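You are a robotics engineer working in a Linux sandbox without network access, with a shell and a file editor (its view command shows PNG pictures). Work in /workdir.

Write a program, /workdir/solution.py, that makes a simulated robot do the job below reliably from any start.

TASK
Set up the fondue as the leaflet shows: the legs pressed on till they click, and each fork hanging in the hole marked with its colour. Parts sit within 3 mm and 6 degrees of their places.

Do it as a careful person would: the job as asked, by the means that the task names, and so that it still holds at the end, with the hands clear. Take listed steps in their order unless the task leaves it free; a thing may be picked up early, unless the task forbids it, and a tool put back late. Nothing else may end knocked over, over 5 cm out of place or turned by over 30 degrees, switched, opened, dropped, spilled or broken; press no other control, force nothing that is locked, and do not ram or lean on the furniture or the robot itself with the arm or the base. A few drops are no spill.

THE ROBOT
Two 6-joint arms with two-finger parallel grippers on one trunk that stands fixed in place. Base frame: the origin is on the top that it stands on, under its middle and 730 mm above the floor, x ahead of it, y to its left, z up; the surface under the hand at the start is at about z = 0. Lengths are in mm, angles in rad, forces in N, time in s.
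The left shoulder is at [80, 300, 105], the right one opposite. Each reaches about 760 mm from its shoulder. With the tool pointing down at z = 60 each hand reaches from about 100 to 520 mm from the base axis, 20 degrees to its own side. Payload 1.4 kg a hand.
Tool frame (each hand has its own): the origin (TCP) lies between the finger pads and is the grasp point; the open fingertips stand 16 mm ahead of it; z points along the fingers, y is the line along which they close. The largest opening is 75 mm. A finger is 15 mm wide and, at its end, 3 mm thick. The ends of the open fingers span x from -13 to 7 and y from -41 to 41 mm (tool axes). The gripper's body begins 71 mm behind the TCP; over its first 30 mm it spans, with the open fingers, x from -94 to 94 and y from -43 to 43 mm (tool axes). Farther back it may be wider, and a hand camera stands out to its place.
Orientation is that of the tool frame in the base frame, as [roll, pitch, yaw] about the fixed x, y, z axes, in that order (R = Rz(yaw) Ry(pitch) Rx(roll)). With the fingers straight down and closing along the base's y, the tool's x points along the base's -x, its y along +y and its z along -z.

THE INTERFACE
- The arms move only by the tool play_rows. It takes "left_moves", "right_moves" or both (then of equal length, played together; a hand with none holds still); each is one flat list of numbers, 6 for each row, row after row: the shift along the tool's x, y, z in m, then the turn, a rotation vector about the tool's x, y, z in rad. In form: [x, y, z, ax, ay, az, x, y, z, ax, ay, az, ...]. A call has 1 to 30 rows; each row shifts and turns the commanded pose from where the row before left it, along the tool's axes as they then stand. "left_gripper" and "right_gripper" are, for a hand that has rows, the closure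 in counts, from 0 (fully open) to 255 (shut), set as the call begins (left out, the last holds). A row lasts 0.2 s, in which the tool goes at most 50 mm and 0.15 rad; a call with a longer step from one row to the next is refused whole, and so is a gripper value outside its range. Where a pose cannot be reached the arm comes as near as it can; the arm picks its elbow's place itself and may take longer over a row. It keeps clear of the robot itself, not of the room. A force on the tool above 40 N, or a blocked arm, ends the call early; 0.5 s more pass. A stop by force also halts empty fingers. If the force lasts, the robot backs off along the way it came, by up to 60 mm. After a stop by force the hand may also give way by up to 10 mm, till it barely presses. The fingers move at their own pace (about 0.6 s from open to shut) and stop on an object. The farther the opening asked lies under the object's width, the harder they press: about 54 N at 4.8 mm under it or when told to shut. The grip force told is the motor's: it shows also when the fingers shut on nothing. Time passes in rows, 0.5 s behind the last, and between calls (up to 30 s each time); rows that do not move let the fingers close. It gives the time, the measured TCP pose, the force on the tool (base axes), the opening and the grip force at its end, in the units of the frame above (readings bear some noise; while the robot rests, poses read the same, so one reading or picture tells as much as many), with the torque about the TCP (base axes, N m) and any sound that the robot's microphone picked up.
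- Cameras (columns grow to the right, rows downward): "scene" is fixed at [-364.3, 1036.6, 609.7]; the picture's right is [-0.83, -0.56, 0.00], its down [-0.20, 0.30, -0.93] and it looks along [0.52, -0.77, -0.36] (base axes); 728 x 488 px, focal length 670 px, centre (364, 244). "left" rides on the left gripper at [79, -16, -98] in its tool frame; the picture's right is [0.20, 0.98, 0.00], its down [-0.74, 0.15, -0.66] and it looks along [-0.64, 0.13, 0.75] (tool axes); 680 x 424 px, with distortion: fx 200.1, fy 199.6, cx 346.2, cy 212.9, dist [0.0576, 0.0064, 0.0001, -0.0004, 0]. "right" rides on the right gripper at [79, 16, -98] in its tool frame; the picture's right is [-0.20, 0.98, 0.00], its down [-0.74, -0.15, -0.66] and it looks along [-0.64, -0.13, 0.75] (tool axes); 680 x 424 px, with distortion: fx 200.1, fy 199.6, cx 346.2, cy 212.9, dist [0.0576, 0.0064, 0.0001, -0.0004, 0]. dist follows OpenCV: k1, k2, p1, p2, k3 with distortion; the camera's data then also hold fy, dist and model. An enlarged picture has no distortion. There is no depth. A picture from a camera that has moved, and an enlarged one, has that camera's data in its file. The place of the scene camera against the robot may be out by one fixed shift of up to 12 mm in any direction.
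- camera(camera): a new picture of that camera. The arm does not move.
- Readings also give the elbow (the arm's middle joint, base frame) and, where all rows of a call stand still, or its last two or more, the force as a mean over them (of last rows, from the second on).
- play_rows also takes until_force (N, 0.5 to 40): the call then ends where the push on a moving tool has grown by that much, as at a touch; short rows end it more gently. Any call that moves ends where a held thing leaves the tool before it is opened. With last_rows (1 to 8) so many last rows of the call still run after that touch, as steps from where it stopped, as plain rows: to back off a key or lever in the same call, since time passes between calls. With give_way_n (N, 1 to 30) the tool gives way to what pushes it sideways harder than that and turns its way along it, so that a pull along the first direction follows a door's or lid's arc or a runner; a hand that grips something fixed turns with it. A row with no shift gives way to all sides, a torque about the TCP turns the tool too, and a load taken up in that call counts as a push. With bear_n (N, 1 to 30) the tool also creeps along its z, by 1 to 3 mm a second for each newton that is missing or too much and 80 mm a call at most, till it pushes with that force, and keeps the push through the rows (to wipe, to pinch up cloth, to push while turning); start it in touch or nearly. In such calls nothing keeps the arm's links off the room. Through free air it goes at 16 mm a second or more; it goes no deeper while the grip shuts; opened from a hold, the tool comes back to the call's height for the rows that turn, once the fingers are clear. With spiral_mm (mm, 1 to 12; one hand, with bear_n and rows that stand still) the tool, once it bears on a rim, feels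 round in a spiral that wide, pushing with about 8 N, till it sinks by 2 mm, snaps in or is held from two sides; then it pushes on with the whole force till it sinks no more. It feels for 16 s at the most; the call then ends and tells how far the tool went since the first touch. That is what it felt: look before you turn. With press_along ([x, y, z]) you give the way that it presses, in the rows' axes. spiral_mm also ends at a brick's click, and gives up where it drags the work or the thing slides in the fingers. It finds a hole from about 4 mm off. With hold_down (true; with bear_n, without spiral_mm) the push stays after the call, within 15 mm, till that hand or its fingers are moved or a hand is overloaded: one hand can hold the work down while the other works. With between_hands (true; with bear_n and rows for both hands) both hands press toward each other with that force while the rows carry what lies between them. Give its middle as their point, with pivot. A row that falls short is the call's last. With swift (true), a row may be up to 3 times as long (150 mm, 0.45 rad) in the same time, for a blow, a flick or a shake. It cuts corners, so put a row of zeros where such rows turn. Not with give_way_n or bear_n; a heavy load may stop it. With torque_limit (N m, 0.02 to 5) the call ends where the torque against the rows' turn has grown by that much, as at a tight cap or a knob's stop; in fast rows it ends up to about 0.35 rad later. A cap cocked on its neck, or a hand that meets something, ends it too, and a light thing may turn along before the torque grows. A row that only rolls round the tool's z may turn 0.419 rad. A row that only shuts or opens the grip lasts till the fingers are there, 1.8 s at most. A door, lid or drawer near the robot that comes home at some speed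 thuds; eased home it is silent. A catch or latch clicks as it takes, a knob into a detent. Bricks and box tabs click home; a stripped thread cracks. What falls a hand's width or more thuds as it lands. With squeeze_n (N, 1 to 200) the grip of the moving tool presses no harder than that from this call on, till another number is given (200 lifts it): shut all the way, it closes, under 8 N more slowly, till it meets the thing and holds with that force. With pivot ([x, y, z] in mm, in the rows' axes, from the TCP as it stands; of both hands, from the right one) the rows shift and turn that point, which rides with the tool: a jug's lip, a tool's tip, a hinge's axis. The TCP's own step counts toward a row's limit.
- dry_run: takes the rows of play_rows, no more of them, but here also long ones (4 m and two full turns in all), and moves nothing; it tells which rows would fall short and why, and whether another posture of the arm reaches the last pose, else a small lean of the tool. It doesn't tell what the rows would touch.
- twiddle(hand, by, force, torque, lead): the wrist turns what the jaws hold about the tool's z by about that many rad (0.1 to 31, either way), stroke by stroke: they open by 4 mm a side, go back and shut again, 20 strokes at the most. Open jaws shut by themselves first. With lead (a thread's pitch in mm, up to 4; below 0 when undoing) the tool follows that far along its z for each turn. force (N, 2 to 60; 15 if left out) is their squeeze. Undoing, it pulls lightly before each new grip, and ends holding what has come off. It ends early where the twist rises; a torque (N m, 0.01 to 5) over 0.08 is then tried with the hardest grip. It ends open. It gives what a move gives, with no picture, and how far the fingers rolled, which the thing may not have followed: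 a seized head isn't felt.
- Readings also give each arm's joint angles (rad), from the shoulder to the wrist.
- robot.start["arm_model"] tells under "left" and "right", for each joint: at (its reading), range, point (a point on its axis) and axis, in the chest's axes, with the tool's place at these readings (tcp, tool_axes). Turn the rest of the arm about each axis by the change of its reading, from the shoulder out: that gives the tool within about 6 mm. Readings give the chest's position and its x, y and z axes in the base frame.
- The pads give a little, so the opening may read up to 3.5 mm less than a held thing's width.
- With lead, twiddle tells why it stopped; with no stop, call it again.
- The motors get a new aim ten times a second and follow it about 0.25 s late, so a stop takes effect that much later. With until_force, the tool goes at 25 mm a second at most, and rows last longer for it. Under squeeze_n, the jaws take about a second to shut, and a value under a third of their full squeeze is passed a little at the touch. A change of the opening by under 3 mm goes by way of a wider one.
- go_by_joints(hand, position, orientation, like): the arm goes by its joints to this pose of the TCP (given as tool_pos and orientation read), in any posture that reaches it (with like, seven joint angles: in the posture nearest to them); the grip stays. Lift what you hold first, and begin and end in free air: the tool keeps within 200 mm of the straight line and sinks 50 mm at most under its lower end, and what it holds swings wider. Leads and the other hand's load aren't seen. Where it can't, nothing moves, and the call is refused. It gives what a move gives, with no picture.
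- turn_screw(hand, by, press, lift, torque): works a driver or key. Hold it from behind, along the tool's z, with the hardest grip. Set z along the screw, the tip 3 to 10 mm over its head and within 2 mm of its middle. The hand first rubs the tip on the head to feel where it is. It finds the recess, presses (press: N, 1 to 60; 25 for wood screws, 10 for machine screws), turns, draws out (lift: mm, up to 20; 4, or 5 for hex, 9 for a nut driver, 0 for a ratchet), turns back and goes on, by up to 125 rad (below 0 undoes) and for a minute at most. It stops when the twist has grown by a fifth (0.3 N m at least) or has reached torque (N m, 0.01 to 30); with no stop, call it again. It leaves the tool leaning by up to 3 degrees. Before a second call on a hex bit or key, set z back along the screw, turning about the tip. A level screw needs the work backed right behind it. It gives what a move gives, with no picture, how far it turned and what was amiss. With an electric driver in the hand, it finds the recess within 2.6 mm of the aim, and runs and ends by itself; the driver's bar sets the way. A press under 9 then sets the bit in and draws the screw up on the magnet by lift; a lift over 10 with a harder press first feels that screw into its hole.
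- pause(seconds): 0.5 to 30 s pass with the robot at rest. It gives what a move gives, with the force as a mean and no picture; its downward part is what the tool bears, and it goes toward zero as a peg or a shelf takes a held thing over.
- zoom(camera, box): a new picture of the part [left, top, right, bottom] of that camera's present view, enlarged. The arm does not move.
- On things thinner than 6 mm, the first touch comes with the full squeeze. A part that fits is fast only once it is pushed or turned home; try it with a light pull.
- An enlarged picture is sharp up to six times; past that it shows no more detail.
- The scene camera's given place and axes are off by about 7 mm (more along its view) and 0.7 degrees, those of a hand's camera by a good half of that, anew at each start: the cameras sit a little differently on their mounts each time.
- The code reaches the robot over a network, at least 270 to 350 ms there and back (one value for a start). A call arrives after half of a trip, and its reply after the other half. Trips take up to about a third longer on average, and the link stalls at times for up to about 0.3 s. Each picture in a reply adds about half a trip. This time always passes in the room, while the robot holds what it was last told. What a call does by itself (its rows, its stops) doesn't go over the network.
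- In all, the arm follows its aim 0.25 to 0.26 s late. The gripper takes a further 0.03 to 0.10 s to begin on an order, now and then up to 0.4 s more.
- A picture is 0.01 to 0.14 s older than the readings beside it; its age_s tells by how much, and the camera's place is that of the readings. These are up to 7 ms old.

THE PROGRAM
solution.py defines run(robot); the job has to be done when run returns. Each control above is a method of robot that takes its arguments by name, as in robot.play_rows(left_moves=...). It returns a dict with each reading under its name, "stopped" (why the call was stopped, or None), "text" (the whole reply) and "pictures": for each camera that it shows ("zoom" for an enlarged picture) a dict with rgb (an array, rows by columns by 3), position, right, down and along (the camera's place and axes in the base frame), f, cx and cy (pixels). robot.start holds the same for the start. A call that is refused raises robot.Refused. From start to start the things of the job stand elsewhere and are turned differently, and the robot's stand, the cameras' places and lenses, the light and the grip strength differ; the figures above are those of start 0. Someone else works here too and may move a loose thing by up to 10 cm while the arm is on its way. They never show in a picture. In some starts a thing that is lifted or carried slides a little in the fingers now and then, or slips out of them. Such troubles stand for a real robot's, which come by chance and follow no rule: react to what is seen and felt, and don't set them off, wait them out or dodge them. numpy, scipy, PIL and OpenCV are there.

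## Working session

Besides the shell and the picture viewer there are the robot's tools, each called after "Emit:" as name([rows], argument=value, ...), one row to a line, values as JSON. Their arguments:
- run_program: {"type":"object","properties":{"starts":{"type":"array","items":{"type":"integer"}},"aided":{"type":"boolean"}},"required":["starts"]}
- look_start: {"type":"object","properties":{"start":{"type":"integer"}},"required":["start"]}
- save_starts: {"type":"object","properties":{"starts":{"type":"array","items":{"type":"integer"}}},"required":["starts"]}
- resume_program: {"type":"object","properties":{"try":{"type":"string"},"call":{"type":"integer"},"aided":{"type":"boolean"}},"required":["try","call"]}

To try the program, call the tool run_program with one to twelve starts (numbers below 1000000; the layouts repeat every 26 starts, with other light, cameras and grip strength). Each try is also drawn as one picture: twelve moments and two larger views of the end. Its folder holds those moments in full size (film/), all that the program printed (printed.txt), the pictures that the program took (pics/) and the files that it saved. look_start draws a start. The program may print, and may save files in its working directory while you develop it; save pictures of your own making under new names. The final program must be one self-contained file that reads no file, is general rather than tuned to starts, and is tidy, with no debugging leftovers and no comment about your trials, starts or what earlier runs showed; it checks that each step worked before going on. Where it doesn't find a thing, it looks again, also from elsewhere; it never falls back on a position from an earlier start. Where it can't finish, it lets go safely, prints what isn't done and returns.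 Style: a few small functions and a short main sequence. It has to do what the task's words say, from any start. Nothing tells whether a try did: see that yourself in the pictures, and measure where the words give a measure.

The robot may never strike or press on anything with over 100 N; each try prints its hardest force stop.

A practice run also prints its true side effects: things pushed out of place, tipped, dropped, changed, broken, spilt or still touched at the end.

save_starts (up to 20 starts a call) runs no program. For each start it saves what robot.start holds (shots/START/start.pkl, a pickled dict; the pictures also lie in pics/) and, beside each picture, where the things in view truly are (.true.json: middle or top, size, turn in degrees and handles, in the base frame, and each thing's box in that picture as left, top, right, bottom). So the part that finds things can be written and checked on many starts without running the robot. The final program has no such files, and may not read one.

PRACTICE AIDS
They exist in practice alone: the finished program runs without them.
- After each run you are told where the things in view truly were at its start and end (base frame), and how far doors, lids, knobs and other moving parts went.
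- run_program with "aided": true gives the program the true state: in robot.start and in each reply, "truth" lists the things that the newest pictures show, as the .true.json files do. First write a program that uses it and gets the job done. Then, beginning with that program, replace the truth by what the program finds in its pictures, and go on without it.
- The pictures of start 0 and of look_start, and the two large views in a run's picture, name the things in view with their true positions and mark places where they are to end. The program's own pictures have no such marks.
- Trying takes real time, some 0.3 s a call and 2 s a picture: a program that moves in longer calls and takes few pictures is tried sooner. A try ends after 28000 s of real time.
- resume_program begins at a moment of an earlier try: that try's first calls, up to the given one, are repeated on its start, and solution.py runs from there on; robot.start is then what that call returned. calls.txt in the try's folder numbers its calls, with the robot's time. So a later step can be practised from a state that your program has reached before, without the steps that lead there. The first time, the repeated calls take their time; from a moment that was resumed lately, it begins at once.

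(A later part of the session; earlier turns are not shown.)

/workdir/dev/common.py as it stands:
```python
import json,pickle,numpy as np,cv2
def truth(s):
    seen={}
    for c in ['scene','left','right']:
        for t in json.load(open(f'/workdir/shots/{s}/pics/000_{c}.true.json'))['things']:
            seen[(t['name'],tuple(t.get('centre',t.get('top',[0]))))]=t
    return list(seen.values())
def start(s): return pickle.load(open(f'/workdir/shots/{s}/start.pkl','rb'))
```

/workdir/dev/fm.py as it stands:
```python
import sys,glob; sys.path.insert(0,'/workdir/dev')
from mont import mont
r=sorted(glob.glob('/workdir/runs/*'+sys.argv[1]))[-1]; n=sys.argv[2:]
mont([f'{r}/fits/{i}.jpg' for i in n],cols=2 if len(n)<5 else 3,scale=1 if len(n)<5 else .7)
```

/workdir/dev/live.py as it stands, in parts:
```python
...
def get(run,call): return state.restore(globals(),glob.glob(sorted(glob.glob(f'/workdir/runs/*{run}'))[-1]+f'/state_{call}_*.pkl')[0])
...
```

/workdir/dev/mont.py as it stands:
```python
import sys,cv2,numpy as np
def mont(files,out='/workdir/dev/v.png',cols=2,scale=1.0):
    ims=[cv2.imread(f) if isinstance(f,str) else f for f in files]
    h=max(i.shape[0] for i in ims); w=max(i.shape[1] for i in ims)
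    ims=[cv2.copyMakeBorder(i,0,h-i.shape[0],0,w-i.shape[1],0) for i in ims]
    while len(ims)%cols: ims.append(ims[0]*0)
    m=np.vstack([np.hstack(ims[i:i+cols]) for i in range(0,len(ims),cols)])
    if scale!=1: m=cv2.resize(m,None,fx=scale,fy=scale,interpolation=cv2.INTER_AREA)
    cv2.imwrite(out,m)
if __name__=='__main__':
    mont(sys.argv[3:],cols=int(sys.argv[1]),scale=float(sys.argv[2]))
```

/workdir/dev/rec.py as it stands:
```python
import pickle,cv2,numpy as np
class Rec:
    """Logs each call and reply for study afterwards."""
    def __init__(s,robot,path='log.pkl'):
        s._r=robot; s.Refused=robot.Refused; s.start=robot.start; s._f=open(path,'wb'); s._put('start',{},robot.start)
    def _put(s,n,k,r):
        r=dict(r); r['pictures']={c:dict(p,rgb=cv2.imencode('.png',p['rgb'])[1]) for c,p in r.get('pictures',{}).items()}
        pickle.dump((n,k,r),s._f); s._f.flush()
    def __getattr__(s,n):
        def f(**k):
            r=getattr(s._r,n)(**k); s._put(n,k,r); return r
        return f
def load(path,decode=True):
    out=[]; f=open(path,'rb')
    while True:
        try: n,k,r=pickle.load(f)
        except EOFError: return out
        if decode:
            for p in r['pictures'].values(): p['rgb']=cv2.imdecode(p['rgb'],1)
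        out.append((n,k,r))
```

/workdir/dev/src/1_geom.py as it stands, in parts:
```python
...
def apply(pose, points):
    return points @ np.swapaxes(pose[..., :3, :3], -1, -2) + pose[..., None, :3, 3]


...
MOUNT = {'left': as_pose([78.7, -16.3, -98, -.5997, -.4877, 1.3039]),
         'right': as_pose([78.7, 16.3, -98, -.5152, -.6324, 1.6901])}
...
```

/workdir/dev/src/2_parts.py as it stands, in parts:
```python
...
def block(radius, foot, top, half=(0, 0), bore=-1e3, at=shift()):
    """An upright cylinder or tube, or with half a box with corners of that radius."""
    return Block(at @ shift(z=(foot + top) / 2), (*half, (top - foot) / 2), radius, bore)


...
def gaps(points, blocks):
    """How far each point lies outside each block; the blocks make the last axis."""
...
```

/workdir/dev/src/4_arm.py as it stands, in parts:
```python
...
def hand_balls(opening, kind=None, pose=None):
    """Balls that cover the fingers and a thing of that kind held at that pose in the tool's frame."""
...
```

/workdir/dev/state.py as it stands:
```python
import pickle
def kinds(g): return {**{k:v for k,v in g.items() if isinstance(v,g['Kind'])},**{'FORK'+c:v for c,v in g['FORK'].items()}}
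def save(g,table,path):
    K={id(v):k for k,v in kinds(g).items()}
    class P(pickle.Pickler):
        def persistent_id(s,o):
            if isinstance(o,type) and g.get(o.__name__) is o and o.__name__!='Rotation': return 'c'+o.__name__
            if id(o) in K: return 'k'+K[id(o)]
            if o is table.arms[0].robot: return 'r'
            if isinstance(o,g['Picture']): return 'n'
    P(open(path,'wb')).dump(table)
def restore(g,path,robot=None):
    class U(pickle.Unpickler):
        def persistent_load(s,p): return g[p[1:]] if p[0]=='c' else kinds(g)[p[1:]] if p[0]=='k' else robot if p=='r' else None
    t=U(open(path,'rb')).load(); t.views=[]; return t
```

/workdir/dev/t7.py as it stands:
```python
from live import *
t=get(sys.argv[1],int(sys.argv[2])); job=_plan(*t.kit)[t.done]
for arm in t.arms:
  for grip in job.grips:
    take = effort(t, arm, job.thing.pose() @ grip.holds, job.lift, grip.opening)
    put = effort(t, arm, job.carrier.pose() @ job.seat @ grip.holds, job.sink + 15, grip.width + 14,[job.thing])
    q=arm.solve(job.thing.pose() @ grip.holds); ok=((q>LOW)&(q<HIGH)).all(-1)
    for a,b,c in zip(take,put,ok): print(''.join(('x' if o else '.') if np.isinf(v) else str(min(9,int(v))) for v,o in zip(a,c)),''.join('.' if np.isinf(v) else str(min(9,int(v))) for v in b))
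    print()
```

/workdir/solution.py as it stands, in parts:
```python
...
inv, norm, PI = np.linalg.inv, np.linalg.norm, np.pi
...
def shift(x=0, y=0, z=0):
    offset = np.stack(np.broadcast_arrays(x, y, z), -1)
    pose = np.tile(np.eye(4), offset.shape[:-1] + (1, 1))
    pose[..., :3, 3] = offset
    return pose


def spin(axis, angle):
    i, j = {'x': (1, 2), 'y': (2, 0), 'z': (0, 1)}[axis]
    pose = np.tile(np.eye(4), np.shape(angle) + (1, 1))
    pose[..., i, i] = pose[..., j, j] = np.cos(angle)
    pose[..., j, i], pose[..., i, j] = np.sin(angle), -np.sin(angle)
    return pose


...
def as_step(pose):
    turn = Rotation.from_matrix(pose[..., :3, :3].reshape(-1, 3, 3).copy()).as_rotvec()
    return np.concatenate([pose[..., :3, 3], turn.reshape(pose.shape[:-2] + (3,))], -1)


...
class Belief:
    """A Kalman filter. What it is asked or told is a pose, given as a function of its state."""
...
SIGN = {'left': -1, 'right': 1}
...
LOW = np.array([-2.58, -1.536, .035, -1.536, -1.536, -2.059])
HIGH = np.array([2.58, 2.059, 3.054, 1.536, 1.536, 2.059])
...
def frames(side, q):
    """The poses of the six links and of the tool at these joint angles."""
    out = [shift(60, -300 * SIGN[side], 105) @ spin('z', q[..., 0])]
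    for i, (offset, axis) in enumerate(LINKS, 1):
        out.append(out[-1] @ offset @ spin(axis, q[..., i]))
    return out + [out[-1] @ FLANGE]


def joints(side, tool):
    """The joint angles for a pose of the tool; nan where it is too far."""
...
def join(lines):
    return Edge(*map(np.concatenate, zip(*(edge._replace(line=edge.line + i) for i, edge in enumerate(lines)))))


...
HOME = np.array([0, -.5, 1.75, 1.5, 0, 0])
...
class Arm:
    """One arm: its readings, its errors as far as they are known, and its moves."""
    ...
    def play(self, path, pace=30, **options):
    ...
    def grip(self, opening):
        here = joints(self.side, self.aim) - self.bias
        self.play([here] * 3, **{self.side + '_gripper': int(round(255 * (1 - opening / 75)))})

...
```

```bash
cd /workdir/dev; echo "plan=_plan" >> live.py; sed -i 's/_plan/plan/' t7.py; python3 t7.py 018_start31 79; python3 - <<'E'
from rec import load
L=load('../runs/018_start31/log.pkl',False)
for n,k,r in L[80:112]:
    if n=='dry_run': print([v[:230] for kk,v in r.items() if 'short' in kk])
E
```

```text
..xx.......x............ ....75445.........4444..
..x........x............ .....44444.......44444..
..x........x............ .....43333344443333334..
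........................ .....43333333333333336..
........................ .....9333333333333333...
..............xx4xxxx2x. ......433333333333334...
..............x2222223xx ......54443333333444....
..............xx222223xx .......4444433444445....
..............xxx55566xx .......769755556667.....
..............xxxxxxxxxx ........................

xxxxxxx8xxxxxx...xxxxxxx ..5455......64449.......
xxxxxxxxxxxxxxxxxxxxxxxx .44444.......4444.......
xxxxxxxxxxxxxx....xxxxxx 433344.......43333447954
xxxxxxxxxxxxx......xxxxx 33333........33333333333
xxxxxxxxxxxx........xxxx 33333........43333333333
xxxxxxxxxxx..........xxx 33334.........4333333333
xxxxxxxxxx............xx 3444..........4444333333
xxxxxxxxx..............x 4445...........544443334
.xx..x.................. .66............77665555.
........................ ........................

[]
["row 21, 22, 23, 24, 25, 26 (row 21: the arm would meet the robot's body; short by 7.0 mm and 0.0 rad; no clear posture reaches the last pose from here)"]
["row 19, 20, 21, 22, 23, 24 (row 19: the arm would meet the robot's body; short by 7.0 mm and 0.0 rad; no clear posture reaches the last pose from here)"]
["row 24, 25, 26, 27, 28 (row 24: the arm would meet the robot's body; short by 20.0 mm and 0.0 rad; no clear posture reaches the last pose from here; it does with the tool turned by [-0.157, 0.471, -0.175] rad about the base axes)"]
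["row 18, 19, 20, 21, 22, 23 (row 18: the arm would meet the robot's body; short by 4.0 mm and 0.0 rad; no clear posture reaches the last pose from here)"]
["row 22, 23, 24, 25, 26, 27 (row 22: the arm would meet the robot's body; short by 4.0 mm and 0.0 rad; no clear posture reaches the last pose from here)"]
['row 28, 29 (row 28: the arm would meet the other arm; short by 5.0 mm and 0.0 rad; no clear posture reaches the last pose from here; it does with the tool turned by [-0.175, 0.192, 0.0] rad about the base axes)']
["row 20, 21, 22, 23, 24, 25 (row 20: the arm would meet the robot's body; short by 9.0 mm and 0.0 rad; no clear posture reaches the last pose from here)"]
["row 18, 19, 20, 21, 22, 23 (row 18: the arm would meet the robot's body; short by 8.0 mm and 0.017 rad; no clear posture reaches the last pose from here)"]
["row 21, 22, 23, 24, 25, 26 (row 21: the arm would meet the robot's body; short by 11.0 mm and 0.0 rad; no clear posture reaches the last pose from here)"]
["row 24, 25, 26, 27, 28 (row 24: the arm would meet the robot's body; short by 21.0 mm and 0.0 rad; no clear posture reaches the last pose from here; it does with the tool turned by [-0.175, 0.436, -0.227] rad about the base axes)"]
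["row 19, 20, 21, 22, 23, 24 (row 19: the arm would meet the robot's body; short by 9.0 mm and 0.017 rad; no clear posture reaches the last pose from here)"]
["row 18, 19, 20, 21, 22, 23 (row 18: the arm would meet the robot's body; short by 6.0 mm and 0.0 rad; no clear posture reaches the last pose from here)"]
["row 22, 23, 24, 25, 26, 27 (row 22: the arm would meet the robot's body; short by 7.0 mm and 0.0 rad; no clear posture reaches the last pose from here)"]
["row 20, 21, 22, 23, 24, 25 (row 20: the arm would meet the robot's body; short by 9.0 mm and 0.0 rad; no clear posture reaches the last pose from here)"]
["row 25, 26, 27, 28, 29 (row 25: the arm would meet the robot's body; short by 21.0 mm and 0.0 rad; no clear posture reaches the last pose from here)"]
["row 18, 19, 20, 21, 22, 23 (row 18: the arm would meet the robot's body; short by 4.0 mm and 0.017 rad; no clear posture reaches the last pose from here)"]
["row 15, 16, 17, 18, 19, 20, 21, 22, 23 (row 15: the arm would meet the robot's body; short by 47.0 mm and 0.07 rad; no clear posture reaches the last pose from here)"]
["row 21, 22, 23, 24, 25, 26 (row 21: the arm would meet the robot's body; short by 13.0 mm and 0.017 rad; no clear posture reaches the last pose from here)"]
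["row 20, 21, 22, 23, 24, 25 (row 20: the arm would meet the robot's body; short by 13.0 mm and 0.017 rad; no clear posture reaches the last pose from here)"]
["row 21, 22, 23, 24, 25, 26 (row 21: the arm would meet the robot's body; short by 10.0 mm and 0.017 rad; no clear posture reaches the last pose from here)"]
["row 19, 20, 21, 22, 23, 24 (row 19: the arm would meet the robot's body; short by 12.0 mm and 0.017 rad; no clear posture reaches the last pose from here)"]
["row 21, 22, 23, 24, 25, 26 (row 21: the arm would meet the robot's body; short by 7.0 mm and 0.0 rad; no clear posture reaches the last pose from here)"]
["row 19, 20, 21, 22, 23, 24 (row 19: the arm would meet the robot's body; short by 7.0 mm and 0.0 rad; no clear posture reaches the last pose from here)"]
["row 24, 25, 26, 27, 28 (row 24: the arm would meet the robot's body; short by 20.0 mm and 0.0 rad; no clear posture reaches the last pose from here; it does with the tool turned by [-0.157, 0.471, -0.175] rad about the base axes)"]
["row 18, 19, 20, 21, 22, 23 (row 18: the arm would meet the robot's body; short by 4.0 mm and 0.0 rad; no clear posture reaches the last pose from here)"]
["row 22, 23, 24, 25, 26, 27 (row 22: the arm would meet the robot's body; short by 4.0 mm and 0.0 rad; no clear posture reaches the last pose from here)"]
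['row 28, 29 (row 28: the arm would meet the other arm; short by 5.0 mm and 0.0 rad; no clear posture reaches the last pose from here; it does with the tool turned by [-0.175, 0.192, 0.0] rad about the base axes)']
["row 20, 21, 22, 23, 24, 25 (row 20: the arm would meet the robot's body; short by 9.0 mm and 0.0 rad; no clear posture reaches the last pose from here)"]
["row 18, 19, 20, 21, 22, 23 (row 18: the arm would meet the robot's body; short by 8.0 mm and 0.017 rad; no clear posture reaches the last pose from here)"]
["row 21, 22, 23, 24, 25, 26 (row 21: the arm would meet the robot's body; short by 11.0 mm and 0.0 rad; no clear posture reaches the last pose from here)"]
```

```bash
cd /workdir/dev; cat src/[1-4]_*.py > ../solution.py; cat >> ../solution.py <<'E'


def run(robot):
    import pickle
    b=Belief(); out=[]; arms=[Arm(robot,b,side) for side in SIGN]
    for a in arms: a.play([HOME+a.q*[1,0,0,0,0,1],HOME-[.7*SIGN[a.side],0,0,0,0,0]])
    for a,head,tilt in [(arms[1],0,0),(arms[1],90,0),(arms[1],180,0),(arms[0],-90,30),(arms[0],-90,45)]:
        side=a.side
        for x in range(-40,221,20):
            for y in range(-340,-39,20):
                Q=joints(side,shift(x,y,np.arange(140,-41,-20))@spin('z',head/57.3)@spin('y',PI-tilt/57.3)); Q=Q[((Q>LOW)&(Q<HIGH)).all(1)]
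                if len(Q)<3: continue
                Q=np.vstack([np.linspace(a.q,HOME+Q[0]*[1,0,0,0,0,1],5)[1:],np.linspace(HOME+Q[0]*[1,0,0,0,0,1],Q[0],4)[1:-1],Q]); P=[a.aim]+list(frames(side,Q)[-1])
                r=robot.dry_run(**{side+'_moves':np.ravel([as_step(inv(u)@v)/[1e3,1e3,1e3,1,1,1] for u,v in zip(P,P[1:])]).tolist()})
                out.append((side,head,tilt,x,y,Q,r.get(side+' hand would fall short')))
    pickle.dump(out,open('/workdir/dev/dry2.pkl','wb'))
E
cat > t10.py <<'E'
from live import *; import re
D=pickle.load(open('dry2.pkl','rb'))
for key in dict.fromkeys(d[:3] for d in D):
    M={}
    for s,h,t,x,y,Q,r in D:
        if (s,h,t)!=key: continue
        if not r: M[x,y]='  - '; continue
        k=int(re.findall(r'\d+',r)[0])-1
        M[x,y]=' ## ' if k<=6 else '%3d'%(frames(s,Q[k])[-1][2,3]+float(re.findall(r'short by ([\d.]+)',r)[0]))+(' ' if 'body' in r else 'o' if 'other arm' in r else '?')
    print(key); print('    ',''.join('%3d '%x for x in range(-40,221,20)))
    for y in range(-40,-341,-20):
        l=''.join(M.get((x,y),'    ') for x in range(-40,221,20))
        if l.strip(): print('%4d'%y,l.rstrip())
E
```

```text
(no output)
```

Emit:
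run_program(starts=[31], aided=true)

```text
start 31: the program ran to its end; ended at 300 s after 965 calls; force stops 0; side effects: none; picture: runs/019_start31/film.png
truly, at the start (base frame, mm): fondue board middle [233.0, 12.0, 14.0], turned -101.0 degrees; burner cup middle [15.0, -103.0, 10.0], turned -99.0 degrees; tea light middle [123.0, -216.0, 8.0], turned 71.0 degrees; pot ring middle [291.0, 245.0, 18.0], turned -92.0 degrees; fondue pot middle [331.0, -348.0, 35.0], turned -111.0 degrees; fondue fork middle [332.0, -159.0, 89.0], turned -87.0 degrees; fondue fork middle [244.0, -163.0, 89.0], turned -87.0 degrees; fondue fork middle [376.0, -157.0, 89.0], turned -87.0 degrees; fondue fork middle [288.0, -161.0, 89.0], turned -87.0 degrees; fondue leg middle [245.0, 396.0, 53.0], turned -95.0 degrees; fondue leg middle [291.0, 392.0, 53.0], turned -95.0 degrees; fondue leg middle [337.0, 388.0, 53.0], turned -95.0 degrees; ring rest middle [291.0, 245.0, 7.0], turned -92.0 degrees; fork holder middle [310.0, -160.0, 43.0], turned 3.0 degrees; peg board middle [268.0, 394.0, 10.0], turned -5.0 degrees; lamp slat middle [404.0, 490.0, 71.0], turned 0.0 degrees
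truly, at the end (base frame, mm): fondue board middle [233.0, 12.0, 14.0], turned -101.0 degrees; burner cup middle [15.0, -103.0, 10.0], turned -99.0 degrees; pot ring middle [291.0, 245.0, 18.0], turned -92.0 degrees; fondue pot middle [331.0, -348.0, 35.0], turned -111.0 degrees; fondue fork middle [332.0, -159.0, 89.0], turned -87.0 degrees; fondue fork middle [376.0, -157.0, 89.0], turned -87.0 degrees; fondue leg middle [199.0, 400.0, 53.0], turned -95.0 degrees; fondue leg middle [245.0, 396.0, 53.0], turned -95.0 degrees; fondue leg middle [291.0, 392.0, 53.0], turned -95.0 degrees; fondue leg middle [337.0, 388.0, 53.0], turned -95.0 degrees; light bulb middle [245.0, 505.0, 43.0], turned -90.0 degrees; peg board middle [268.0, 394.0, 10.0], turned -5.0 degrees; bulb block middle [245.0, 505.0, 11.0], turned -90.0 degrees; medium trivet bar middle [170.0, -540.0, 9.0], turned 0.0 degrees; long trivet bar middle [170.0, -585.0, 9.0], turned 0.0 degrees; ring rest middle [291.0, 245.0, 7.0], turned -92.0 degrees
```

```bash
cd /workdir/dev; python3 t10.py
```

```text
('right', 0, 0)
     -40 -20   0  20  40  60  80 100 120 140 160 180 200 220 
 -40  ##  ##  ##  ##  ## 137  82  25  -6   -   -   -   -   -
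 -60  ##  ## 141 119  66   6  -1  -9   -   -   -   -   -   -
 -80  ##  ##  87  67  65   -   -   -   -   -   -   -   -   -
-100  94  35  35  29   4   -   -   -   -   -   -   -   -   -
-120   -   -   -   -   -   -   -   -   -   -   -   -   -   -
-140  14  22  34  42  45  46  40   9   -   -   -   -   -   -
-160  19  33  51  74  75  75  75  73   -   -   -   -   -   -
-180  76  82  85  88  85  83  79  75   -   -   -   -   -   -
-200     107 113  ##  ##  ##  ## 125  64 -34 -34   -   -   -
-220      ##  ##  ##  ##  ##  ##  ## 131 -33 -34 -33   -   -
-240          ##  ##  ##  ##  ##  ##  ##   6 -34 -34   -   -
-260          ##  ##  ##  ##  ##  ##  ##  37  34  23   -   -
-280              ##  ##  ##  ##  ##  ##  77  78  65  43   -
-300                  ##  ##  ##  ##  ## 121 105  84  65  33
-320              ##  ##  ##  ##  ##  ##  ## 109  86  71  41
-340          ##  ##  ##  ##  ##  ##  ## 108  93  79  65  19
('right', 90, 0)
     -40 -20   0  20  40  60  80 100 120 140 160 180 200 220 
 -40  ##  ##  ##  ##  ## 104  75  31   -   -   -   -   -   -
 -60  ##  ##  ##  ##  ## 106  65  24   -   -   -   -   -   -
 -80  ##  ##  ##  ##  ## 107  61  14   -   -   -   -   -   -
-100  ##  ##  ##  ##  ## 102  54   4   -   -   -   -   -   -
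-120  ##  ## 133  56  42  41  35  -1   -   -   -   -   -   -
-140  ##  ## 124  55   0  32  40  16 -34   -   -   -   -   -
-160   -   -   -   -  42  66  71  64  51   -   -   -   -   -
-180   -   -  31  74  65  85  88  80  70  44   -   -   -   -
-200   -  59  75  74  79 105 108  93  80  63   4   -   -   -
-220  20  75  75  74  78 122 123 107  84  74  21   -   -   -
-240  63 133  ##  ##  ##  ##  ##  ##  ## 133  67   -   -   -
-260 129  ##  ##  ##  ##  ##  ##  ##  ##  ## 116  61   -   -
-280  ##  ##  ##  ##  ##  ##  ##  ##  ##  ##  ##  75   -   -
-300          ##  ##  ##  ##  ##  ##  ##  ##  ##  77   -   -
-320                  ##  ##  ##  ##  ##  ##  ##  83   -   -
-340                          ##  ##  ##  ## 119  86   -   -
('right', 180, 0)
     -40 -20   0  20  40  60  80 100 120 140 160 180 200 220 
 -40  ##  ##  ##  ##  ##  ## 139  81  43  -2   -   -   -   -
 -60  ##  ##  ##  ##  ##  ## 138  81  43  -2   -   -   -   -
 -80  ##  ##  ##  ##  ##  ## 100  55   4  -2   -   -   -   -
-100   6  ##  ##  ## 115  60  14   5  -2   -   -   -   -
-120   -   -   -   -   -   -   -   -   -   -   -   -
-140   -   -   -   5  39  44  45  42  33  22  14   8
-160   -   -   -  74  74  75  75  74  50  34  19
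-180 -34 -34 -36  75  77  80  85  85  85  81  76
-200 -34 -34  69 123  ##  ##  ## 120 112 105
-220      50 133  ##  ##  ##  ##  ##  ##  ##
-240              ##  ##  ##  ##  ##  ##
-260                      ##  ##  ##  ##
-280                          ##  ##
-320                          ##  ##
-340                      ##  ##  ##  ##
('left', -90, 30)
     -40 -20   0  20  40  60  80 100 120 140 160 180 200 220 
 -40  ##  ##  ##  ##  ## 113  68  27   -   -   -   -   -   -
 -60  ##  ##  ##  ##  ##  59  49  14   -   -   -   -   -   -
 -80  ##  ##  ##  ##  22  16   9   -   -   -   -   -   -   -
-100  ##  ##  ##  ##  63  11   -   -   -   -   -   -   -   -
-120  ##  ##  ##  ##  82  51   6   -   -   -   -   -   -   -
-140  ##  ##  ##  ## 140o 47   5 -24 -24 -30   -   -   -   -
-160  ##  ##  ##  ##  ##  ##   0  10   6  -8 -28   -   -   -
-180  ##  ##  ##  ##  ##  ##  ##  74  70  27 -11   -   -   -
-200  ##  ##  ##  ##  ##  ##  ##  ## 123o 69   1   -   -   -
-220  ##  ##  ##  ##  ##  ##  ##  ##  ##  79  33o  -   -   -
-240  ##  ##  ##  ##  ##  ##  ##  ##  ## 102o 69o 32o  -   -
-260  ##  ##  ##  ##  ##  ##  ##  ##  ##  ##  ##  41o  -   -
-280  ##  ##  ##  ##  ##  ##  ##  ##  ##  ##  ##  ##   -
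-300                  ##  ##  ##
('left', -90, 45)
     -40 -20   0  20  40  60  80 100 120 140 160 180 200 220 
 -40  ##  ##  ##  ##  ## 129  76  34   -   -   -   -   -   -
 -60  ##  ##  ##  ##  ## 109  73  26   -   -   -   -   -   -
 -80  ##  ##  ##  ##  ##  55  24  14   -   -   -   -   -   -
-100  ##  ##  ##  ##  ##  43   -   -   -   -   -   -   -   -
-120  ##  ##  ##  ## 110  82  40   -   -   -   -   -   -   -
-140  ##  ##  ##  ## 118  82  40   -   -   -   -   -   -   -
-160  ##  ##  ##  ## 105  82  38   -   -   -   -   -   -   -
-180  ##  ##  ##  ##  70  43  71  74  69  -7   -   -   -   -
-200  ##  ##  ##  ##  ##  ##  75  75  75  70 -17   -   -   -
-220  ##  ##  ##  ##  ##  ##  ##  ##  75  74  -2   -   -   -
-240  ##  ##  ##  ##  ##  ##  ##  ## 140o 99o 20   -   -   -
-260  ##  ##  ##  ##  ##  ##  ##  ##  ## 136o102o 23o  -   -
-280  ##  ##  ##  ##  ##  ##  ##  ##  ##  ## 125o 40o  -   -
-300  ##  ##  ##  ##  ##  ##  ##  ##  ##  ## 135o 54o  -   -
-320  ##  ##  ##  ##  ##  ##  ##  ##  ##  ##  ##  82o  -   -
-340  ##  ##  ##  ##  ##  ##  ##  ##  ##  ##  ##  ##   -
```

```bash
cd /workdir/dev; python3 - <<'E'
from common import *
import pickle
out=[]
for s in range(26):
    T=truth(s)
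    for t in T:
        if t['name'] in('burner cup','tea light'):
            x,y=t['centre'][:2]; d=np.hypot(x-60,abs(y)-300)
            if d<165 or np.hypot(x,y)<125: print(s,t['name'],x,y,int(d)); out.append((s,t['name'],x,y))
    n=[t['name'] for t in T]
    if 'burner cup' not in n or 'tea light' not in n: print(s,'missing',[k for k in('burner cup','tea light') if k not in n])
pickle.dump(out,open('hard.pkl','wb'))
E
```

```text
2 tea light 129.0 -239.0 92
3 tea light 144.0 -230.0 109
5 burner cup 15.0 -103.0 202
5 tea light 123.0 -216.0 105
6 tea light 31.0 -177.0 126
7 burner cup 44.0 -170.0 130
9 burner cup -12.0 -89.0 222
11 burner cup 101.0 -69.0 234
13 burner cup 30.0 -113.0 189
13 tea light 148.0 -249.0 101
15 burner cup -13.0 -235.0 97
16 tea light 180.0 -269.0 123
17 burner cup 36.0 -109.0 192
17 tea light 205.0 -303.0 145
18 tea light 135.0 -197.0 127
20 tea light 158.0 -217.0 128
21 burner cup 85.0 -81.0 220
22 burner cup 63.0 -105.0 195
22 tea light 136.0 -216.0 113
24 tea light 142.0 -187.0 139
25 burner cup 156.0 -331.0 100
25 tea light 171.0 -239.0 126
```

```bash
cd /workdir/dev; rm -rf lock*; cat src/[1-4]_*.py > ../solution.py; cat >> ../solution.py <<'E'


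def run(robot):
    import pickle,os
    b=Belief(); arms=[Arm(robot,b,side) for side in SIGN]
    for a in arms: a.play([HOME+a.q*[1,0,0,0,0,1],HOME-[.7*SIGN[a.side],0,0,0,0,0]])
    for n,(x,y,w) in enumerate([(129,-239,50),(123,-216,50),(148,-249,50),(31,-177,50),(44,-170,60),(-13,-235,60),(156,-331,60),(-12,-89,60),(136,-216,50)]):
        try: os.mkdir('/workdir/dev/lock%d'%n)
        except OSError: continue
        out=[]
        for a in arms:
          a.grip(w); side=a.side
          for tilt in range(-30,51,10):
            for head in range(0,360,15):
                T=shift(x,y,12)@spin('z',head/57.3)@spin('y',PI-tilt/57.3)@shift(1,0,-12); Q=joints(side,np.array([shift(z=30)@T,shift(z=15)@T,T])); ok=((Q>LOW)&(Q<HIGH)).all(1)
                if not ok[-1]: continue
                Q=Q[ok]; Q=np.vstack([np.linspace(a.q,HOME+Q[0]*[1,0,0,0,0,1],5)[1:],np.linspace(HOME+Q[0]*[1,0,0,0,0,1],Q[0],5)[1:-1],Q]); P=[a.aim]+list(frames(side,Q)[-1])
                r=robot.dry_run(**{side+'_moves':np.ravel([as_step(inv(u)@v)/[1e3,1e3,1e3,1,1,1] for u,v in zip(P,P[1:])]).tolist()})
                out.append((side,head,tilt,x,y,w,Q,r.get(side+' hand would fall short')))
        pickle.dump(out,open('/workdir/dev/lock%d/d.pkl'%n,'wb'))
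E
cat > t11.py <<'E'
from live import *; import re
for n in range(9):
    D=pickle.load(open(f'lock{n}/d.pkl','rb')); print(D[0][3:6]); M={}
    for s,h,t,x,y,w,Q,r in D:
        M[s,h,t]='O' if not r else 'o' if len(Q) not in [int(v) for v in re.findall(r'\d+',r.split('(')[0])] or 'another posture' in r else '-'
    for t in range(-30,51,10): print('%3d'%t,*(''.join(M.get((s,h,t),' ') for h in range(0,360,15))+'|' for s in SIGN))
E
```

```text
(no output)
```

Emit:
run_program(starts=[31,4], aided=true)

```text
start 31: the program ran to its end; ended at 295 s after 920 calls; force stops 0; side effects: none; picture: runs/020_start31/film.png
truly, at the start (base frame, mm): fondue board middle [233.0, 12.0, 14.0], turned -101.0 degrees; burner cup middle [15.0, -103.0, 10.0], turned -99.0 degrees; tea light middle [123.0, -216.0, 8.0], turned 71.0 degrees; pot ring middle [291.0, 245.0, 18.0], turned -92.0 degrees; fondue pot middle [331.0, -348.0, 35.0], turned -111.0 degrees; fondue fork middle [332.0, -159.0, 89.0], turned -87.0 degrees; fondue fork middle [244.0, -163.0, 89.0], turned -87.0 degrees; fondue fork middle [376.0, -157.0, 89.0], turned -87.0 degrees; fondue fork middle [288.0, -161.0, 89.0], turned -87.0 degrees; fondue leg middle [245.0, 396.0, 53.0], turned -95.0 degrees; fondue leg middle [291.0, 392.0, 53.0], turned -95.0 degrees; fondue leg middle [337.0, 388.0, 53.0], turned -95.0 degrees; ring rest middle [291.0, 245.0, 7.0], turned -92.0 degrees; fork holder middle [310.0, -160.0, 43.0], turned 3.0 degrees; peg board middle [268.0, 394.0, 10.0], turned -5.0 degrees; lamp slat middle [404.0, 490.0, 71.0], turned 0.0 degrees
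truly, at the end (base frame, mm): fondue board middle [233.0, 12.0, 14.0], turned -101.0 degrees; burner cup middle [15.0, -103.0, 10.0], turned -99.0 degrees; pot ring middle [291.0, 245.0, 18.0], turned -92.0 degrees; fondue pot middle [331.0, -348.0, 35.0], turned -111.0 degrees; fondue fork middle [332.0, -159.0, 89.0], turned -87.0 degrees; fondue fork middle [376.0, -157.0, 89.0], turned -87.0 degrees; fondue leg middle [199.0, 400.0, 53.0], turned -95.0 degrees; fondue leg middle [245.0, 396.0, 53.0], turned -95.0 degrees; fondue leg middle [291.0, 392.0, 53.0], turned -95.0 degrees; fondue leg middle [337.0, 388.0, 53.0], turned -95.0 degrees; light bulb middle [245.0, 505.0, 43.0], turned -90.0 degrees; peg board middle [268.0, 394.0, 10.0], turned -5.0 degrees; bulb block middle [245.0, 505.0, 11.0], turned -90.0 degrees; medium trivet bar middle [170.0, -540.0, 9.0], turned 0.0 degrees; long trivet bar middle [170.0, -585.0, 9.0], turned 0.0 degrees; ring rest middle [291.0, 245.0, 7.0], turned -92.0 degrees

start 4: the program ran to its end; ended at 345 s after 814 calls; force stops 0; side effects: none; picture: runs/020_start4/film.png
truly, at the start (base frame, mm): fondue board middle [270.0, 110.0, 14.0], turned -90.0 degrees; burner cup middle [133.0, -150.0, 10.0], turned -104.0 degrees; tea light middle [297.0, -188.0, 8.0], turned 138.0 degrees; pot ring middle [262.0, 334.0, 18.0], turned -83.0 degrees; fondue pot middle [430.0, -227.0, 35.0], turned 99.0 degrees; fondue fork middle [312.0, -40.0, 89.0], turned -90.0 degrees; fondue fork middle [224.0, -40.0, 89.0], turned -90.0 degrees; fondue fork middle [356.0, -40.0, 89.0], turned -90.0 degrees; fondue fork middle [268.0, -40.0, 89.0], turned -90.0 degrees; fondue leg middle [225.0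, 522.0, 53.0], turned -98.0 degrees; fondue leg middle [271.0, 516.0, 53.0], turned -98.0 degrees; fondue leg middle [316.0, 510.0, 53.0], turned -98.0 degrees; fondue leg middle [362.0, 504.0, 53.0], turned -98.0 degrees; ring rest middle [262.0, 334.0, 7.0], turned -83.0 degrees; leaflet middle [588.0, 181.0, 133.0], turned -103.0 degrees; sample sign middle [390.0, -495.0, 20.0], turned -90.0 degrees
truly, at the end (base frame, mm): fondue board middle [270.0, 110.0, 14.0], turned -90.0 degrees; burner cup middle [133.0, -150.0, 10.0], turned -104.0 degrees; tea light middle [297.0, -188.0, 8.0], turned 138.0 degrees; pot ring middle [262.0, 334.0, 18.0], turned -83.0 degrees; fondue pot middle [430.0, -227.0, 35.0], turned 99.0 degrees; fondue fork middle [312.0, -40.0, 89.0], turned -90.0 degrees; fondue fork middle [224.0, -40.0, 89.0], turned -90.0 degrees; fondue fork middle [356.0, -40.0, 89.0], turned -90.0 degrees; fondue fork middle [268.0, -40.0, 89.0], turned -90.0 degrees; fondue leg middle [225.0, 522.0, 53.0], turned -98.0 degrees; fondue leg middle [271.0, 516.0, 53.0], turned -98.0 degrees; fondue leg middle [316.0, 510.0, 53.0], turned -98.0 degrees; fondue leg middle [362.0, 504.0, 53.0], turned -98.0 degrees; medium trivet bar middle [170.0, -440.0, 9.0], turned 0.0 degrees; long trivet bar middle [170.0, -485.0, 9.0], turned 0.0 degrees; ring rest middle [262.0, 334.0, 7.0], turned -83.0 degrees
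```

```bash
cd /workdir/dev; python3 t11.py
```

```text
(129, -239, 50)
-30   O        -            | OOO----------  -------OO|
-20   -        -            | OO------------  -------O|
-10                         | OO------------  --------|
  0                         | -------------     ------|
 10                         | ------------       -----|
 20                 ------  | ----------          ----|
 30                -------- | ---------             --|
 40               O---------| --- ---                -|
 50               Oo--------|                         |
(123, -216, 50)
-30   O       --            | OOOOo---------   -----oO|
-20   O        -            | OOO--------------------O|
-10   -        -            | OOO-----------    ------|
  0   -        -            | -O-----------      -----|
 10                         | ------------        ----|
 20               ----------| -----------          ---|
 30               ----------| ----------            --|
 40               OO--------| --------                |
 50               OOo-------|   -  -                  |
(148, -249, 50)
-30   OO       -            | OOOOO-O------  ------OOO|
-20    O       -            | OO----O------- ------oOO|
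-10                         | O-----o------   ------oO|
  0                         | O-----------     ------O|
 10                         | -----------       ------|
 20                         | ----------         -----|
 30                O------- | --------             ---|
 40                OOO------| -- ----               --|
 50               OOOOO-----|                         |
(31, -177, 50)
-30 ---       --            | ---------ooo-       ----|
-20 ---       ---           | -----o---oo---       ---|
-10 ---       o--          -| ------O---o------    ---|
  0 --        -----      ---| ----------------      --|
 10 --        --------------| ----------------       -|
 20 -          -------------| ---------------         |
 30 -           -------oo---|  -------------          |
 40             --------oo--|   ----------            |
 50             ------------|         ---             |
(44, -170, 60)
-30 ---       ---           | ----o-----o---     -----|
-20 ---       ---           | -----OO-----------  ----|
-10 ---       ----         -| -----OO----------    ---|
  0 ---       ------    ----| -----O----------      --|
 10 --        --------------| ---------------        -|
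 20 --         -------------| --------------          |
 30 -           --------o---|  ------------           |
 40 -           -----O--oo--|   ----------            |
 50             -----O------|         ---             |
(-13, -235, 60)
-30  -        -             | --------oO-       --- --|
-20  -        -             | -----------        --  -|
-10                         | -----------            -|
  0                         | ------------            |
 10                         |  -----------------      |
 20                ------   |        ----------       |
 30              ---------  |          ------         |
 40              ---------- |           ----          |
 50              ---------- |                         |
(156, -331, 60)
-30                         | ---Oo------ ------OOOOOO|
-20                         | ---O------- ------oOOO--|
-10                         | ----------   ------oOO--|
  0                         | ---------     ------OO--|
 10                         | --------       ---------|
 20                         | ------          --------|
 30                         | -----             ------|
 40                   --    | ----               ---- |
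 50                 ------  |                         |
(-12, -89, 60)
-30 ---      ----         --| -------------OOOO     --|
-20 --       ------      ---| -------------OOOO     --|
-10 --       ------------o--| --------------OOO      -|
  0 --        ----oo---ooo--| --------------OO       -|
 10 --        -----o---oo---| ----------------        |
 20 -         --------------| ---------------         |
 30 -          -------------|  -OoOOOOO------         |
 40 -          -------------|   oOOOO---O---          |
 50             ------------|   ooOOO---OO-           |
(136, -216, 50)
-30   OO       -            | OOOOOOO-------  -----OOO|
-20   O        -            | OOO------------ ------OO|
-10   -        -            | OOO-----------    ----oO|
  0   -        -            | OO-----------      ----o|
 10                         | -O----------        ----|
 20               ----------| -----------          ---|
 30               OO--------| ----------            --|
 40               OOO-------| --------               -|
 50               OOOO------|  -- ---                 |
```

```bash
cd /workdir/dev; cat > t12.py <<'E'
from live import *; import re
from scipy.optimize import minimize
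R=[(d[0],d[-2],d[-1],75) for f in('dry.pkl','dry2.pkl') for d in pickle.load(open(f,'rb'))]+[(d[0],d[-2],d[-1],d[5]) for n in range(9) for d in pickle.load(open(f'lock{n}/d.pkl','rb'))]
X=[]
for s,Q,r,w in R:
    k=int(re.findall(r'\d+',r)[0])-1 if r else len(Q)
    if k>0: X.append((s,Q[k-1],w,0))
    if r and 'body' in r: X.append((s,Q[k],w,1))
Y=np.array([x[3] for x in X]); W=np.array([x[2] for x in X]); F=np.array([frames(x[0],x[1]) for x in X]); print(len(Y),Y.sum())
FB={w:hand_balls(w) for w in set(W)}; fb=np.array([FB[w] for w in W]); fp=apply(F[:,6],fb[...,:3]); cam=np.array([MOUNT[x[0]][:3,3] for x in X])
def model(v):
    bx,by,bt,pr,pr2,ps,l0,l1,ly,lt,ur,px,py,pz,prad,cr,wr,p0=v
    hb=np.array([(-44,0,-125,wr),(-44,0,-90,wr),(10,0,-110,16),(45,0,-110,16)]+[(x,y,pz,prad) for x in(px,-44,-10) for y in(-py,py)])
    P=np.concatenate([fp,apply(F[:,6],hb[:,:3]),apply(F[:,6],(cam+[4,0,-6])[:,None]),apply(F[:,3],np.array([(-55,0,74),(0,0,74.)]))],1); r=np.r_[fb[0,:,3],hb[:,3],cr,38,34]
    post=[block(pr,0,45),block(pr2,45,110)]+[block(ps,0,480,at=shift(p0,0,110)@spin('y',-.34))]
    own=[block(0,-50,lt,((l1-l0)/2,ly),at=shift((l0+l1)/2))]
    return np.array([(g.min(-1)-r).min(-1) for g in (gaps(P,[block(0,0,bt,(bx,by),at=shift(60,-300))]),gaps(P,post),gaps(apply(inv(F[:,0]),P),own),gaps(apply(inv(F[:,1]),P),[block(ur,0,264)]))])
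def cost(v):
    d=model(v).min(0); return np.sqrt(1+np.logaddexp(0,np.where(Y,d,-d)/2)).sum()-len(Y)+((v-v0)**2).sum()*.002
v0=np.array([40,104,59,52,42,32,-45,60,50,45,36,-78,28,-72,18,20,32,-7.]); 
print('start errors',((model(v0).min(0)<0)!=Y).sum())
r=minimize(cost,v0,method='L-BFGS-B',options=dict(eps=.3,maxiter=30)); d=model(r.x); print(dict(zip('bx,by,bt,pr,pr2,ps,l0,l1,ly,lt,ur,px,py,pz,prad,cr,wr,p0'.split(','),r.x.round())))
m=d.min(0); print('errors',((m<0)!=Y).sum(),'by',np.bincount(d.argmin(0)[Y==1]),'blocked at',np.sort(m[Y==1])[::-1][[0,3,10,30,60]],'free at',np.sort(m[Y==0])[[0,3,10,30,60]])
E
time python3 t12.py
```

```text
4944 2100
start errors 781
{'bx': 42.0, 'by': 111.0, 'bt': 54.0, 'pr': 53.0, 'pr2': 28.0, 'ps': 23.0, 'l0': -45.0, 'l1': 47.0, 'ly': 22.0, 'lt': 30.0, 'ur': 44.0, 'px': -74.0, 'py': 39.0, 'pz': -75.0, 'prad': 27.0, 'cr': 13.0, 'wr': 32.0, 'p0': -7.0}
errors 490 by [470 661 120 849] blocked at [42.8 31.5 24.5 13.2  6.9] free at [-12.4 -10.5  -7.9  -7.   -4.8]
real	2m56.303s
user	5m24.214s
sys	0m22.403s
```

```bash
cd /workdir/runs; grep -A12 'fit 15 ' 018_start4/debug.txt | cut -c1-130; grep -h -e 'felt' -e check 018_start{26,28,29}/debug.txt | cut -c1-60 | pr -3 -t -w 190; sed -n '/== blue fork/,/check/p' 018_start29/debug.txt | cut -c1-140; cd ../dev;  python3 fm.py 018_start29 $(sed -n '/== blue fork/,/check/p' ../runs/018_start29/debug.txt | grep ' fit ' | awk '{print $2}' | sed -n '1p;4p;8p;10p')
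```

```text
   fit 15 c87 tea light BAD n78 s0.00 u0 [0. 0. 0. 0. 0. 0. 0.] 7.1px/mm
  route 0 ends [ 39.7 129.5] lack 0.0
  route 0 ends [129.5 129.5] lack 0.0
candidate [ 372 -152    0] 1.3
spot tea light [ 372. -152.] 0 ++
TROUBLE it was not where it had been
== tea light
 grip right (5, 0) cost 5.49
  route 0 ends [130.1  23. ] lack 1.4
   fit 16 c101 tea light OK n78 s0.99 u1 [ 0.4  0.6  0.1  0.2 -0.1 -0.  -0.1] 6.5px/mm
  settle [-0.   0.3 -0.9 -0.1 -0.1 -0.1] bias [-1.9 -1.6 -1.3  1.8 -0.  -0. ] F [-2.5 -1.6 -0.7]
   fit 17 c104 tea light OK n78 s0.99 u2 [ 1.2 -0.1  0.8  0.1 -0.2 -0.   0. ] 7.3px/mm
  settle [ 0.2  0.4  0.9  0.2  0.1 -0.1] bias [-2.7 -2.4  0.8 -1.2 -1.2 -0.4] F [-1.7 -0.4 -0.1]
 check True [ 0.3  0.3 -0.6 -0.3 -0.1 -0. ]		        check True [ 0.5  0.3  0.  -0.4 -0.3 -0. ]		       check True [ 0.1	 0.7  0.5  0.9 -0.4  0. ]
 check True [ 0.5  0.6	1.  -0.	  0.1  0. ]		        check True [ 0.4  0.7 -0.5 -0.1 -0.1  0. ]		       check True [ 0.3	 1.3 -0.4  0.8	2.5 -0. ]
 check True [ 1.   0.5 -0.7  0.1 -0.1  0. ]		        check True [-0.2 -0.3 -1.5  0.3 -1.3 -0. ]		       check True [-0.8	 0.5 -0.3  0.  -0.3  0. ]
 check True [ 0.2 -0.5 -1.5  0.1 -1.1  0. ]		        check True [ 0.6 -0.7 -1.2  0.2 -0.  -0. ]		       check True [-0.2 -0.1 -1.5  0.1 -1.  -0. ]
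 check True [ 1.3 -0.4 -0.8  0.	 -0.3  0. ]		        check True [ 0.4  0.7  0.2  0.1 -0.5 -0. ]		       check True [-0.5 -0.8 -0.1 -0.2 -0.2  0. ]
 check True [-0.2  0.5	0.4  0.1 -0.1  0. ]		        felt round [-0.8  0.7  2.6  0.3	 0.1  0. ] F [-0.8  0.7 -5.    check True [ 0.	 0.4  0.7 -0.4 -0.2 -0. ]
 check True [-0.7  0.4	1.2 -0.1 -0.3 -0. ]		        check True [-1.	  0.8  1.2 -0.2 -0.4 -0.1]		       check True [-0.9	 0.6  1.2 -0.1 -0.2 -0. ]
 check False [-0. -0. -0. -0. -0. -0.]			        check False [0. 0. 0. 0. 0. 0.]				       check True [-0.9	 1.2 -2.2  0.5 -0.9  0. ]
 check True [ 0.7 -0.2 -1.6 -0.3  0.1  0. ]		        check True [ 0.5  0.4 -1.6 -0.3	 0.  -0.1]		       check True [ 0.7	 0.  -1.3 -0.  -0.  -0. ]
 check True [ 0.6 -0.2 -2.  -0.3  1.1  0. ]		        check True [ 0.5  0.2 -2.8  0.1	 1.5 -0. ]		       check True [ 1.2 -0.3 -1.9  0.5	0.9  0. ]
 check True [ 0.1  1.  -2.2 -0.1  0.8  0. ]		        check True [ 0.7  0.7 -1.5  0.7	 1.8  0. ]		       check True [ 0.4 -0.2 -1.6 -0.2	0.8 -0. ]
 check True [ 1.   0.8 -2.1 -0.3  0.3  0. ]		        check True [ 0.7  0.7 -1.8 -0.3	 0.3 -0. ]		       check True [ 1.	 0.9 -1.9 -0.3 -0.2 -0. ]
 check True [ 0.3 -0.2 -0.3  0.5 -0.4  0.1]
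== blue fork
 grip left (6, 22) cost 3.82
  route 0 ends [26.  61.3] lack 1.5
   fit 109 c364 blue fork OK n116 s0.99 u2 [ 0.7  1.   0.1 -0.2  0.1  0.  -0.5] 3.9px/mm
  settle [-0.4  0.6 -1.  -0.1  0.3 -0.1] bias [-0.9 -4.   0.9 -3.3  0.5  1.5] F [-2.6  1.9 -0.6]
   fit 110 c367 blue fork OK n116 s0.98 u3 [ 1.   0.3  0.2 -0.   0.   0.1 -0.8] 4.9px/mm
  settle [-1.2  0.2 -0.8  0.1  0.2  0.1] bias [-0.4 -3.7 -0.2 -3.2  0.1  1.7] F [-2.   3.4 -1.1]
   fit 111 c370 blue fork OK n104 s1.00 u3 [-0.3 -0.8 -0.4 -0.   0.1 -0.  -0.7] 4.9px/mm
 at grasp [ 1.3  0.4 -0.4 -0.   0.1  0.1]
 opening 12.8
   fit 112 c373 blue fork OK n77 s0.88 u4 [-1.4  0.6  0.1  0.4  0.6  0.  -0.7] 4.5px/mm
  route 2 ends [14.2 15. ] lack 3.9
  settle [-0.6 -0.8  0.1  0.   0.2 -0. ] bias [ 0.4 -4.8  1.  -4.2 -0.2  2.8] F [-1.4  0.9 -0.6]
   fit 113 c377 ring OK n342 s0.88 u5 [-0.9  0.8 -0.2  0.2  0.1  0.5 -0.2] 2.6px/mm
   fit 114 c378 ring OK n85 s0.94 u0 [ 0.   0.   0.   0.   0.   0.  -0.2] 2.4px/mm
   fit 115 c378 blue fork OK n76 s0.86 u3 [-0.3  0.3 -0.3  0.2  0.5  0.  -0.8] 4.7px/mm
 hover [-0.5 -0.8 85.8  0.1  0.5 -0.5]
  settle [-0.6 -0.1 -0.1 -0.2  0.3 -0. ] bias [ 1.5 -6.3  2.3 -6.2  0.6  4.5] F [ 0.1  1.8 -1.7]
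   fit 116 c380 ring OK n349 s0.92 u2 [-0.1 -0.2  0.1  0.1 -0.  -0.  -0.2] 2.6px/mm
   fit 117 c381 ring OK n99 s0.97 u1 [ 0.   0.1  0.1  0.  -0.  -0.  -0.2] 2.5px/mm
   fit 118 c381 blue fork OK n76 s0.92 u3 [-0.4  0.2 -0.3  0.2  0.5  0.  -0.7] 4.7px/mm
 hover [-1.2  0.7 74.3  0.5  0.7  0.2]
  settle [-0.9  0.5  0.8  0.1  0.2  0.1] bias [ 1.7 -6.7  4.1 -8.7 -0.2  4.4] F [ 0.5 -1.   1.2]
  settle [-0.  -0.8  0.4  0.  -0.1 -0. ] bias [ 2.5 -7.   4.6 -8.4  0.4  5. ] F [ 0.3  0.3 -0.4]
   fit 119 c384 ring OK n352 s0.91 u2 [-0.3 -0.2 -0.2  0.   0.  -0.  -0.3] 2.7px/mm
   fit 120 c385 ring OK n92 s0.97 u0 [-0.   0.   0.  -0.   0.  -0.  -0.2] 2.5px/mm
   fit 121 c385 blue fork OK n77 s0.95 u3 [-0.2  0.  -0.5  0.2  0.5  0.  -0.7] 4.7px/mm
 hover [ 0.4 -1.  75.   0.1  0.4  0. ]
  settle [ 0.4 -0.2  0.3 -0.  -0.2 -0.1] bias [ 2.5 -6.8  4.6 -7.8  1.1  5.3] F [-0.6 -0.9  0. ]
   fit 122 c387 ring OK n350 s0.92 u3 [ 0.5  0.4  0.1  0.1 -0.   0.1 -0.3] 2.7px/mm
   fit 123 c388 ring OK n91 s0.98 u1 [ 0.   0.1  0.1 -0.  -0.   0.  -0.2] 2.5px/mm
   fit 124 c388 blue fork OK n77 s0.92 u2 [-0.2  0.1 -0.3  0.2  0.4  0.  -0.6] 4.7px/mm
 hover [ 0.2 -0.9 75.   0.   0.3  0. ]
 down to 66 [ 0.   0.8 62.8  0.2  0.  -0.2] F [ 0.8 -0.2  0.3]
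 down to 54 [ 0.1 -0.3 51.6  0.1 -0.1 -0.2] F [-0.3 -1.5  1.5]
 down to 42 [-0.7  0.3 39.9  0.1  0.1 -0.1] F [ 0.7  1.4 -1.9]
 down to 30 [-0.9  0.8 27.6  0.3  0.1 -0.2] F [ 1.6 -1.9  1.2]
 down to 18 [-0.7  0.2 16.   0.  -0.1 -0.2] F [ 0.4  0.3 -0.7]
 down to 6 [ 0.5  0.2  3.7  0.  -0.   0. ] F [-1.9  0.1 -2.8]
 down to 0 [ 0.8 -0.6 -1.9  0.  -0.3 -0.3] F [ 0.1  0.  -1.1]
   fit 125 c399 ring OK n346 s0.92 u2 [-1.2 -0.5 -0.6  0.1  0.  -0.2 -0.2] 3.0px/mm
   fit 126 c400 ring OK n252 s0.94 u1 [ 0.   0.  -0.1  0.  -0.   0.  -0.3] 3.2px/mm
   fit 127 c400 blue fork OK n101 s0.96 u2 [ 0.7  0.  -1.3 -0.  -0.  -0.  -0.6] 4.2px/mm
 check True [ 0.7  0.  -1.3 -0.  -0.  -0. ]
```

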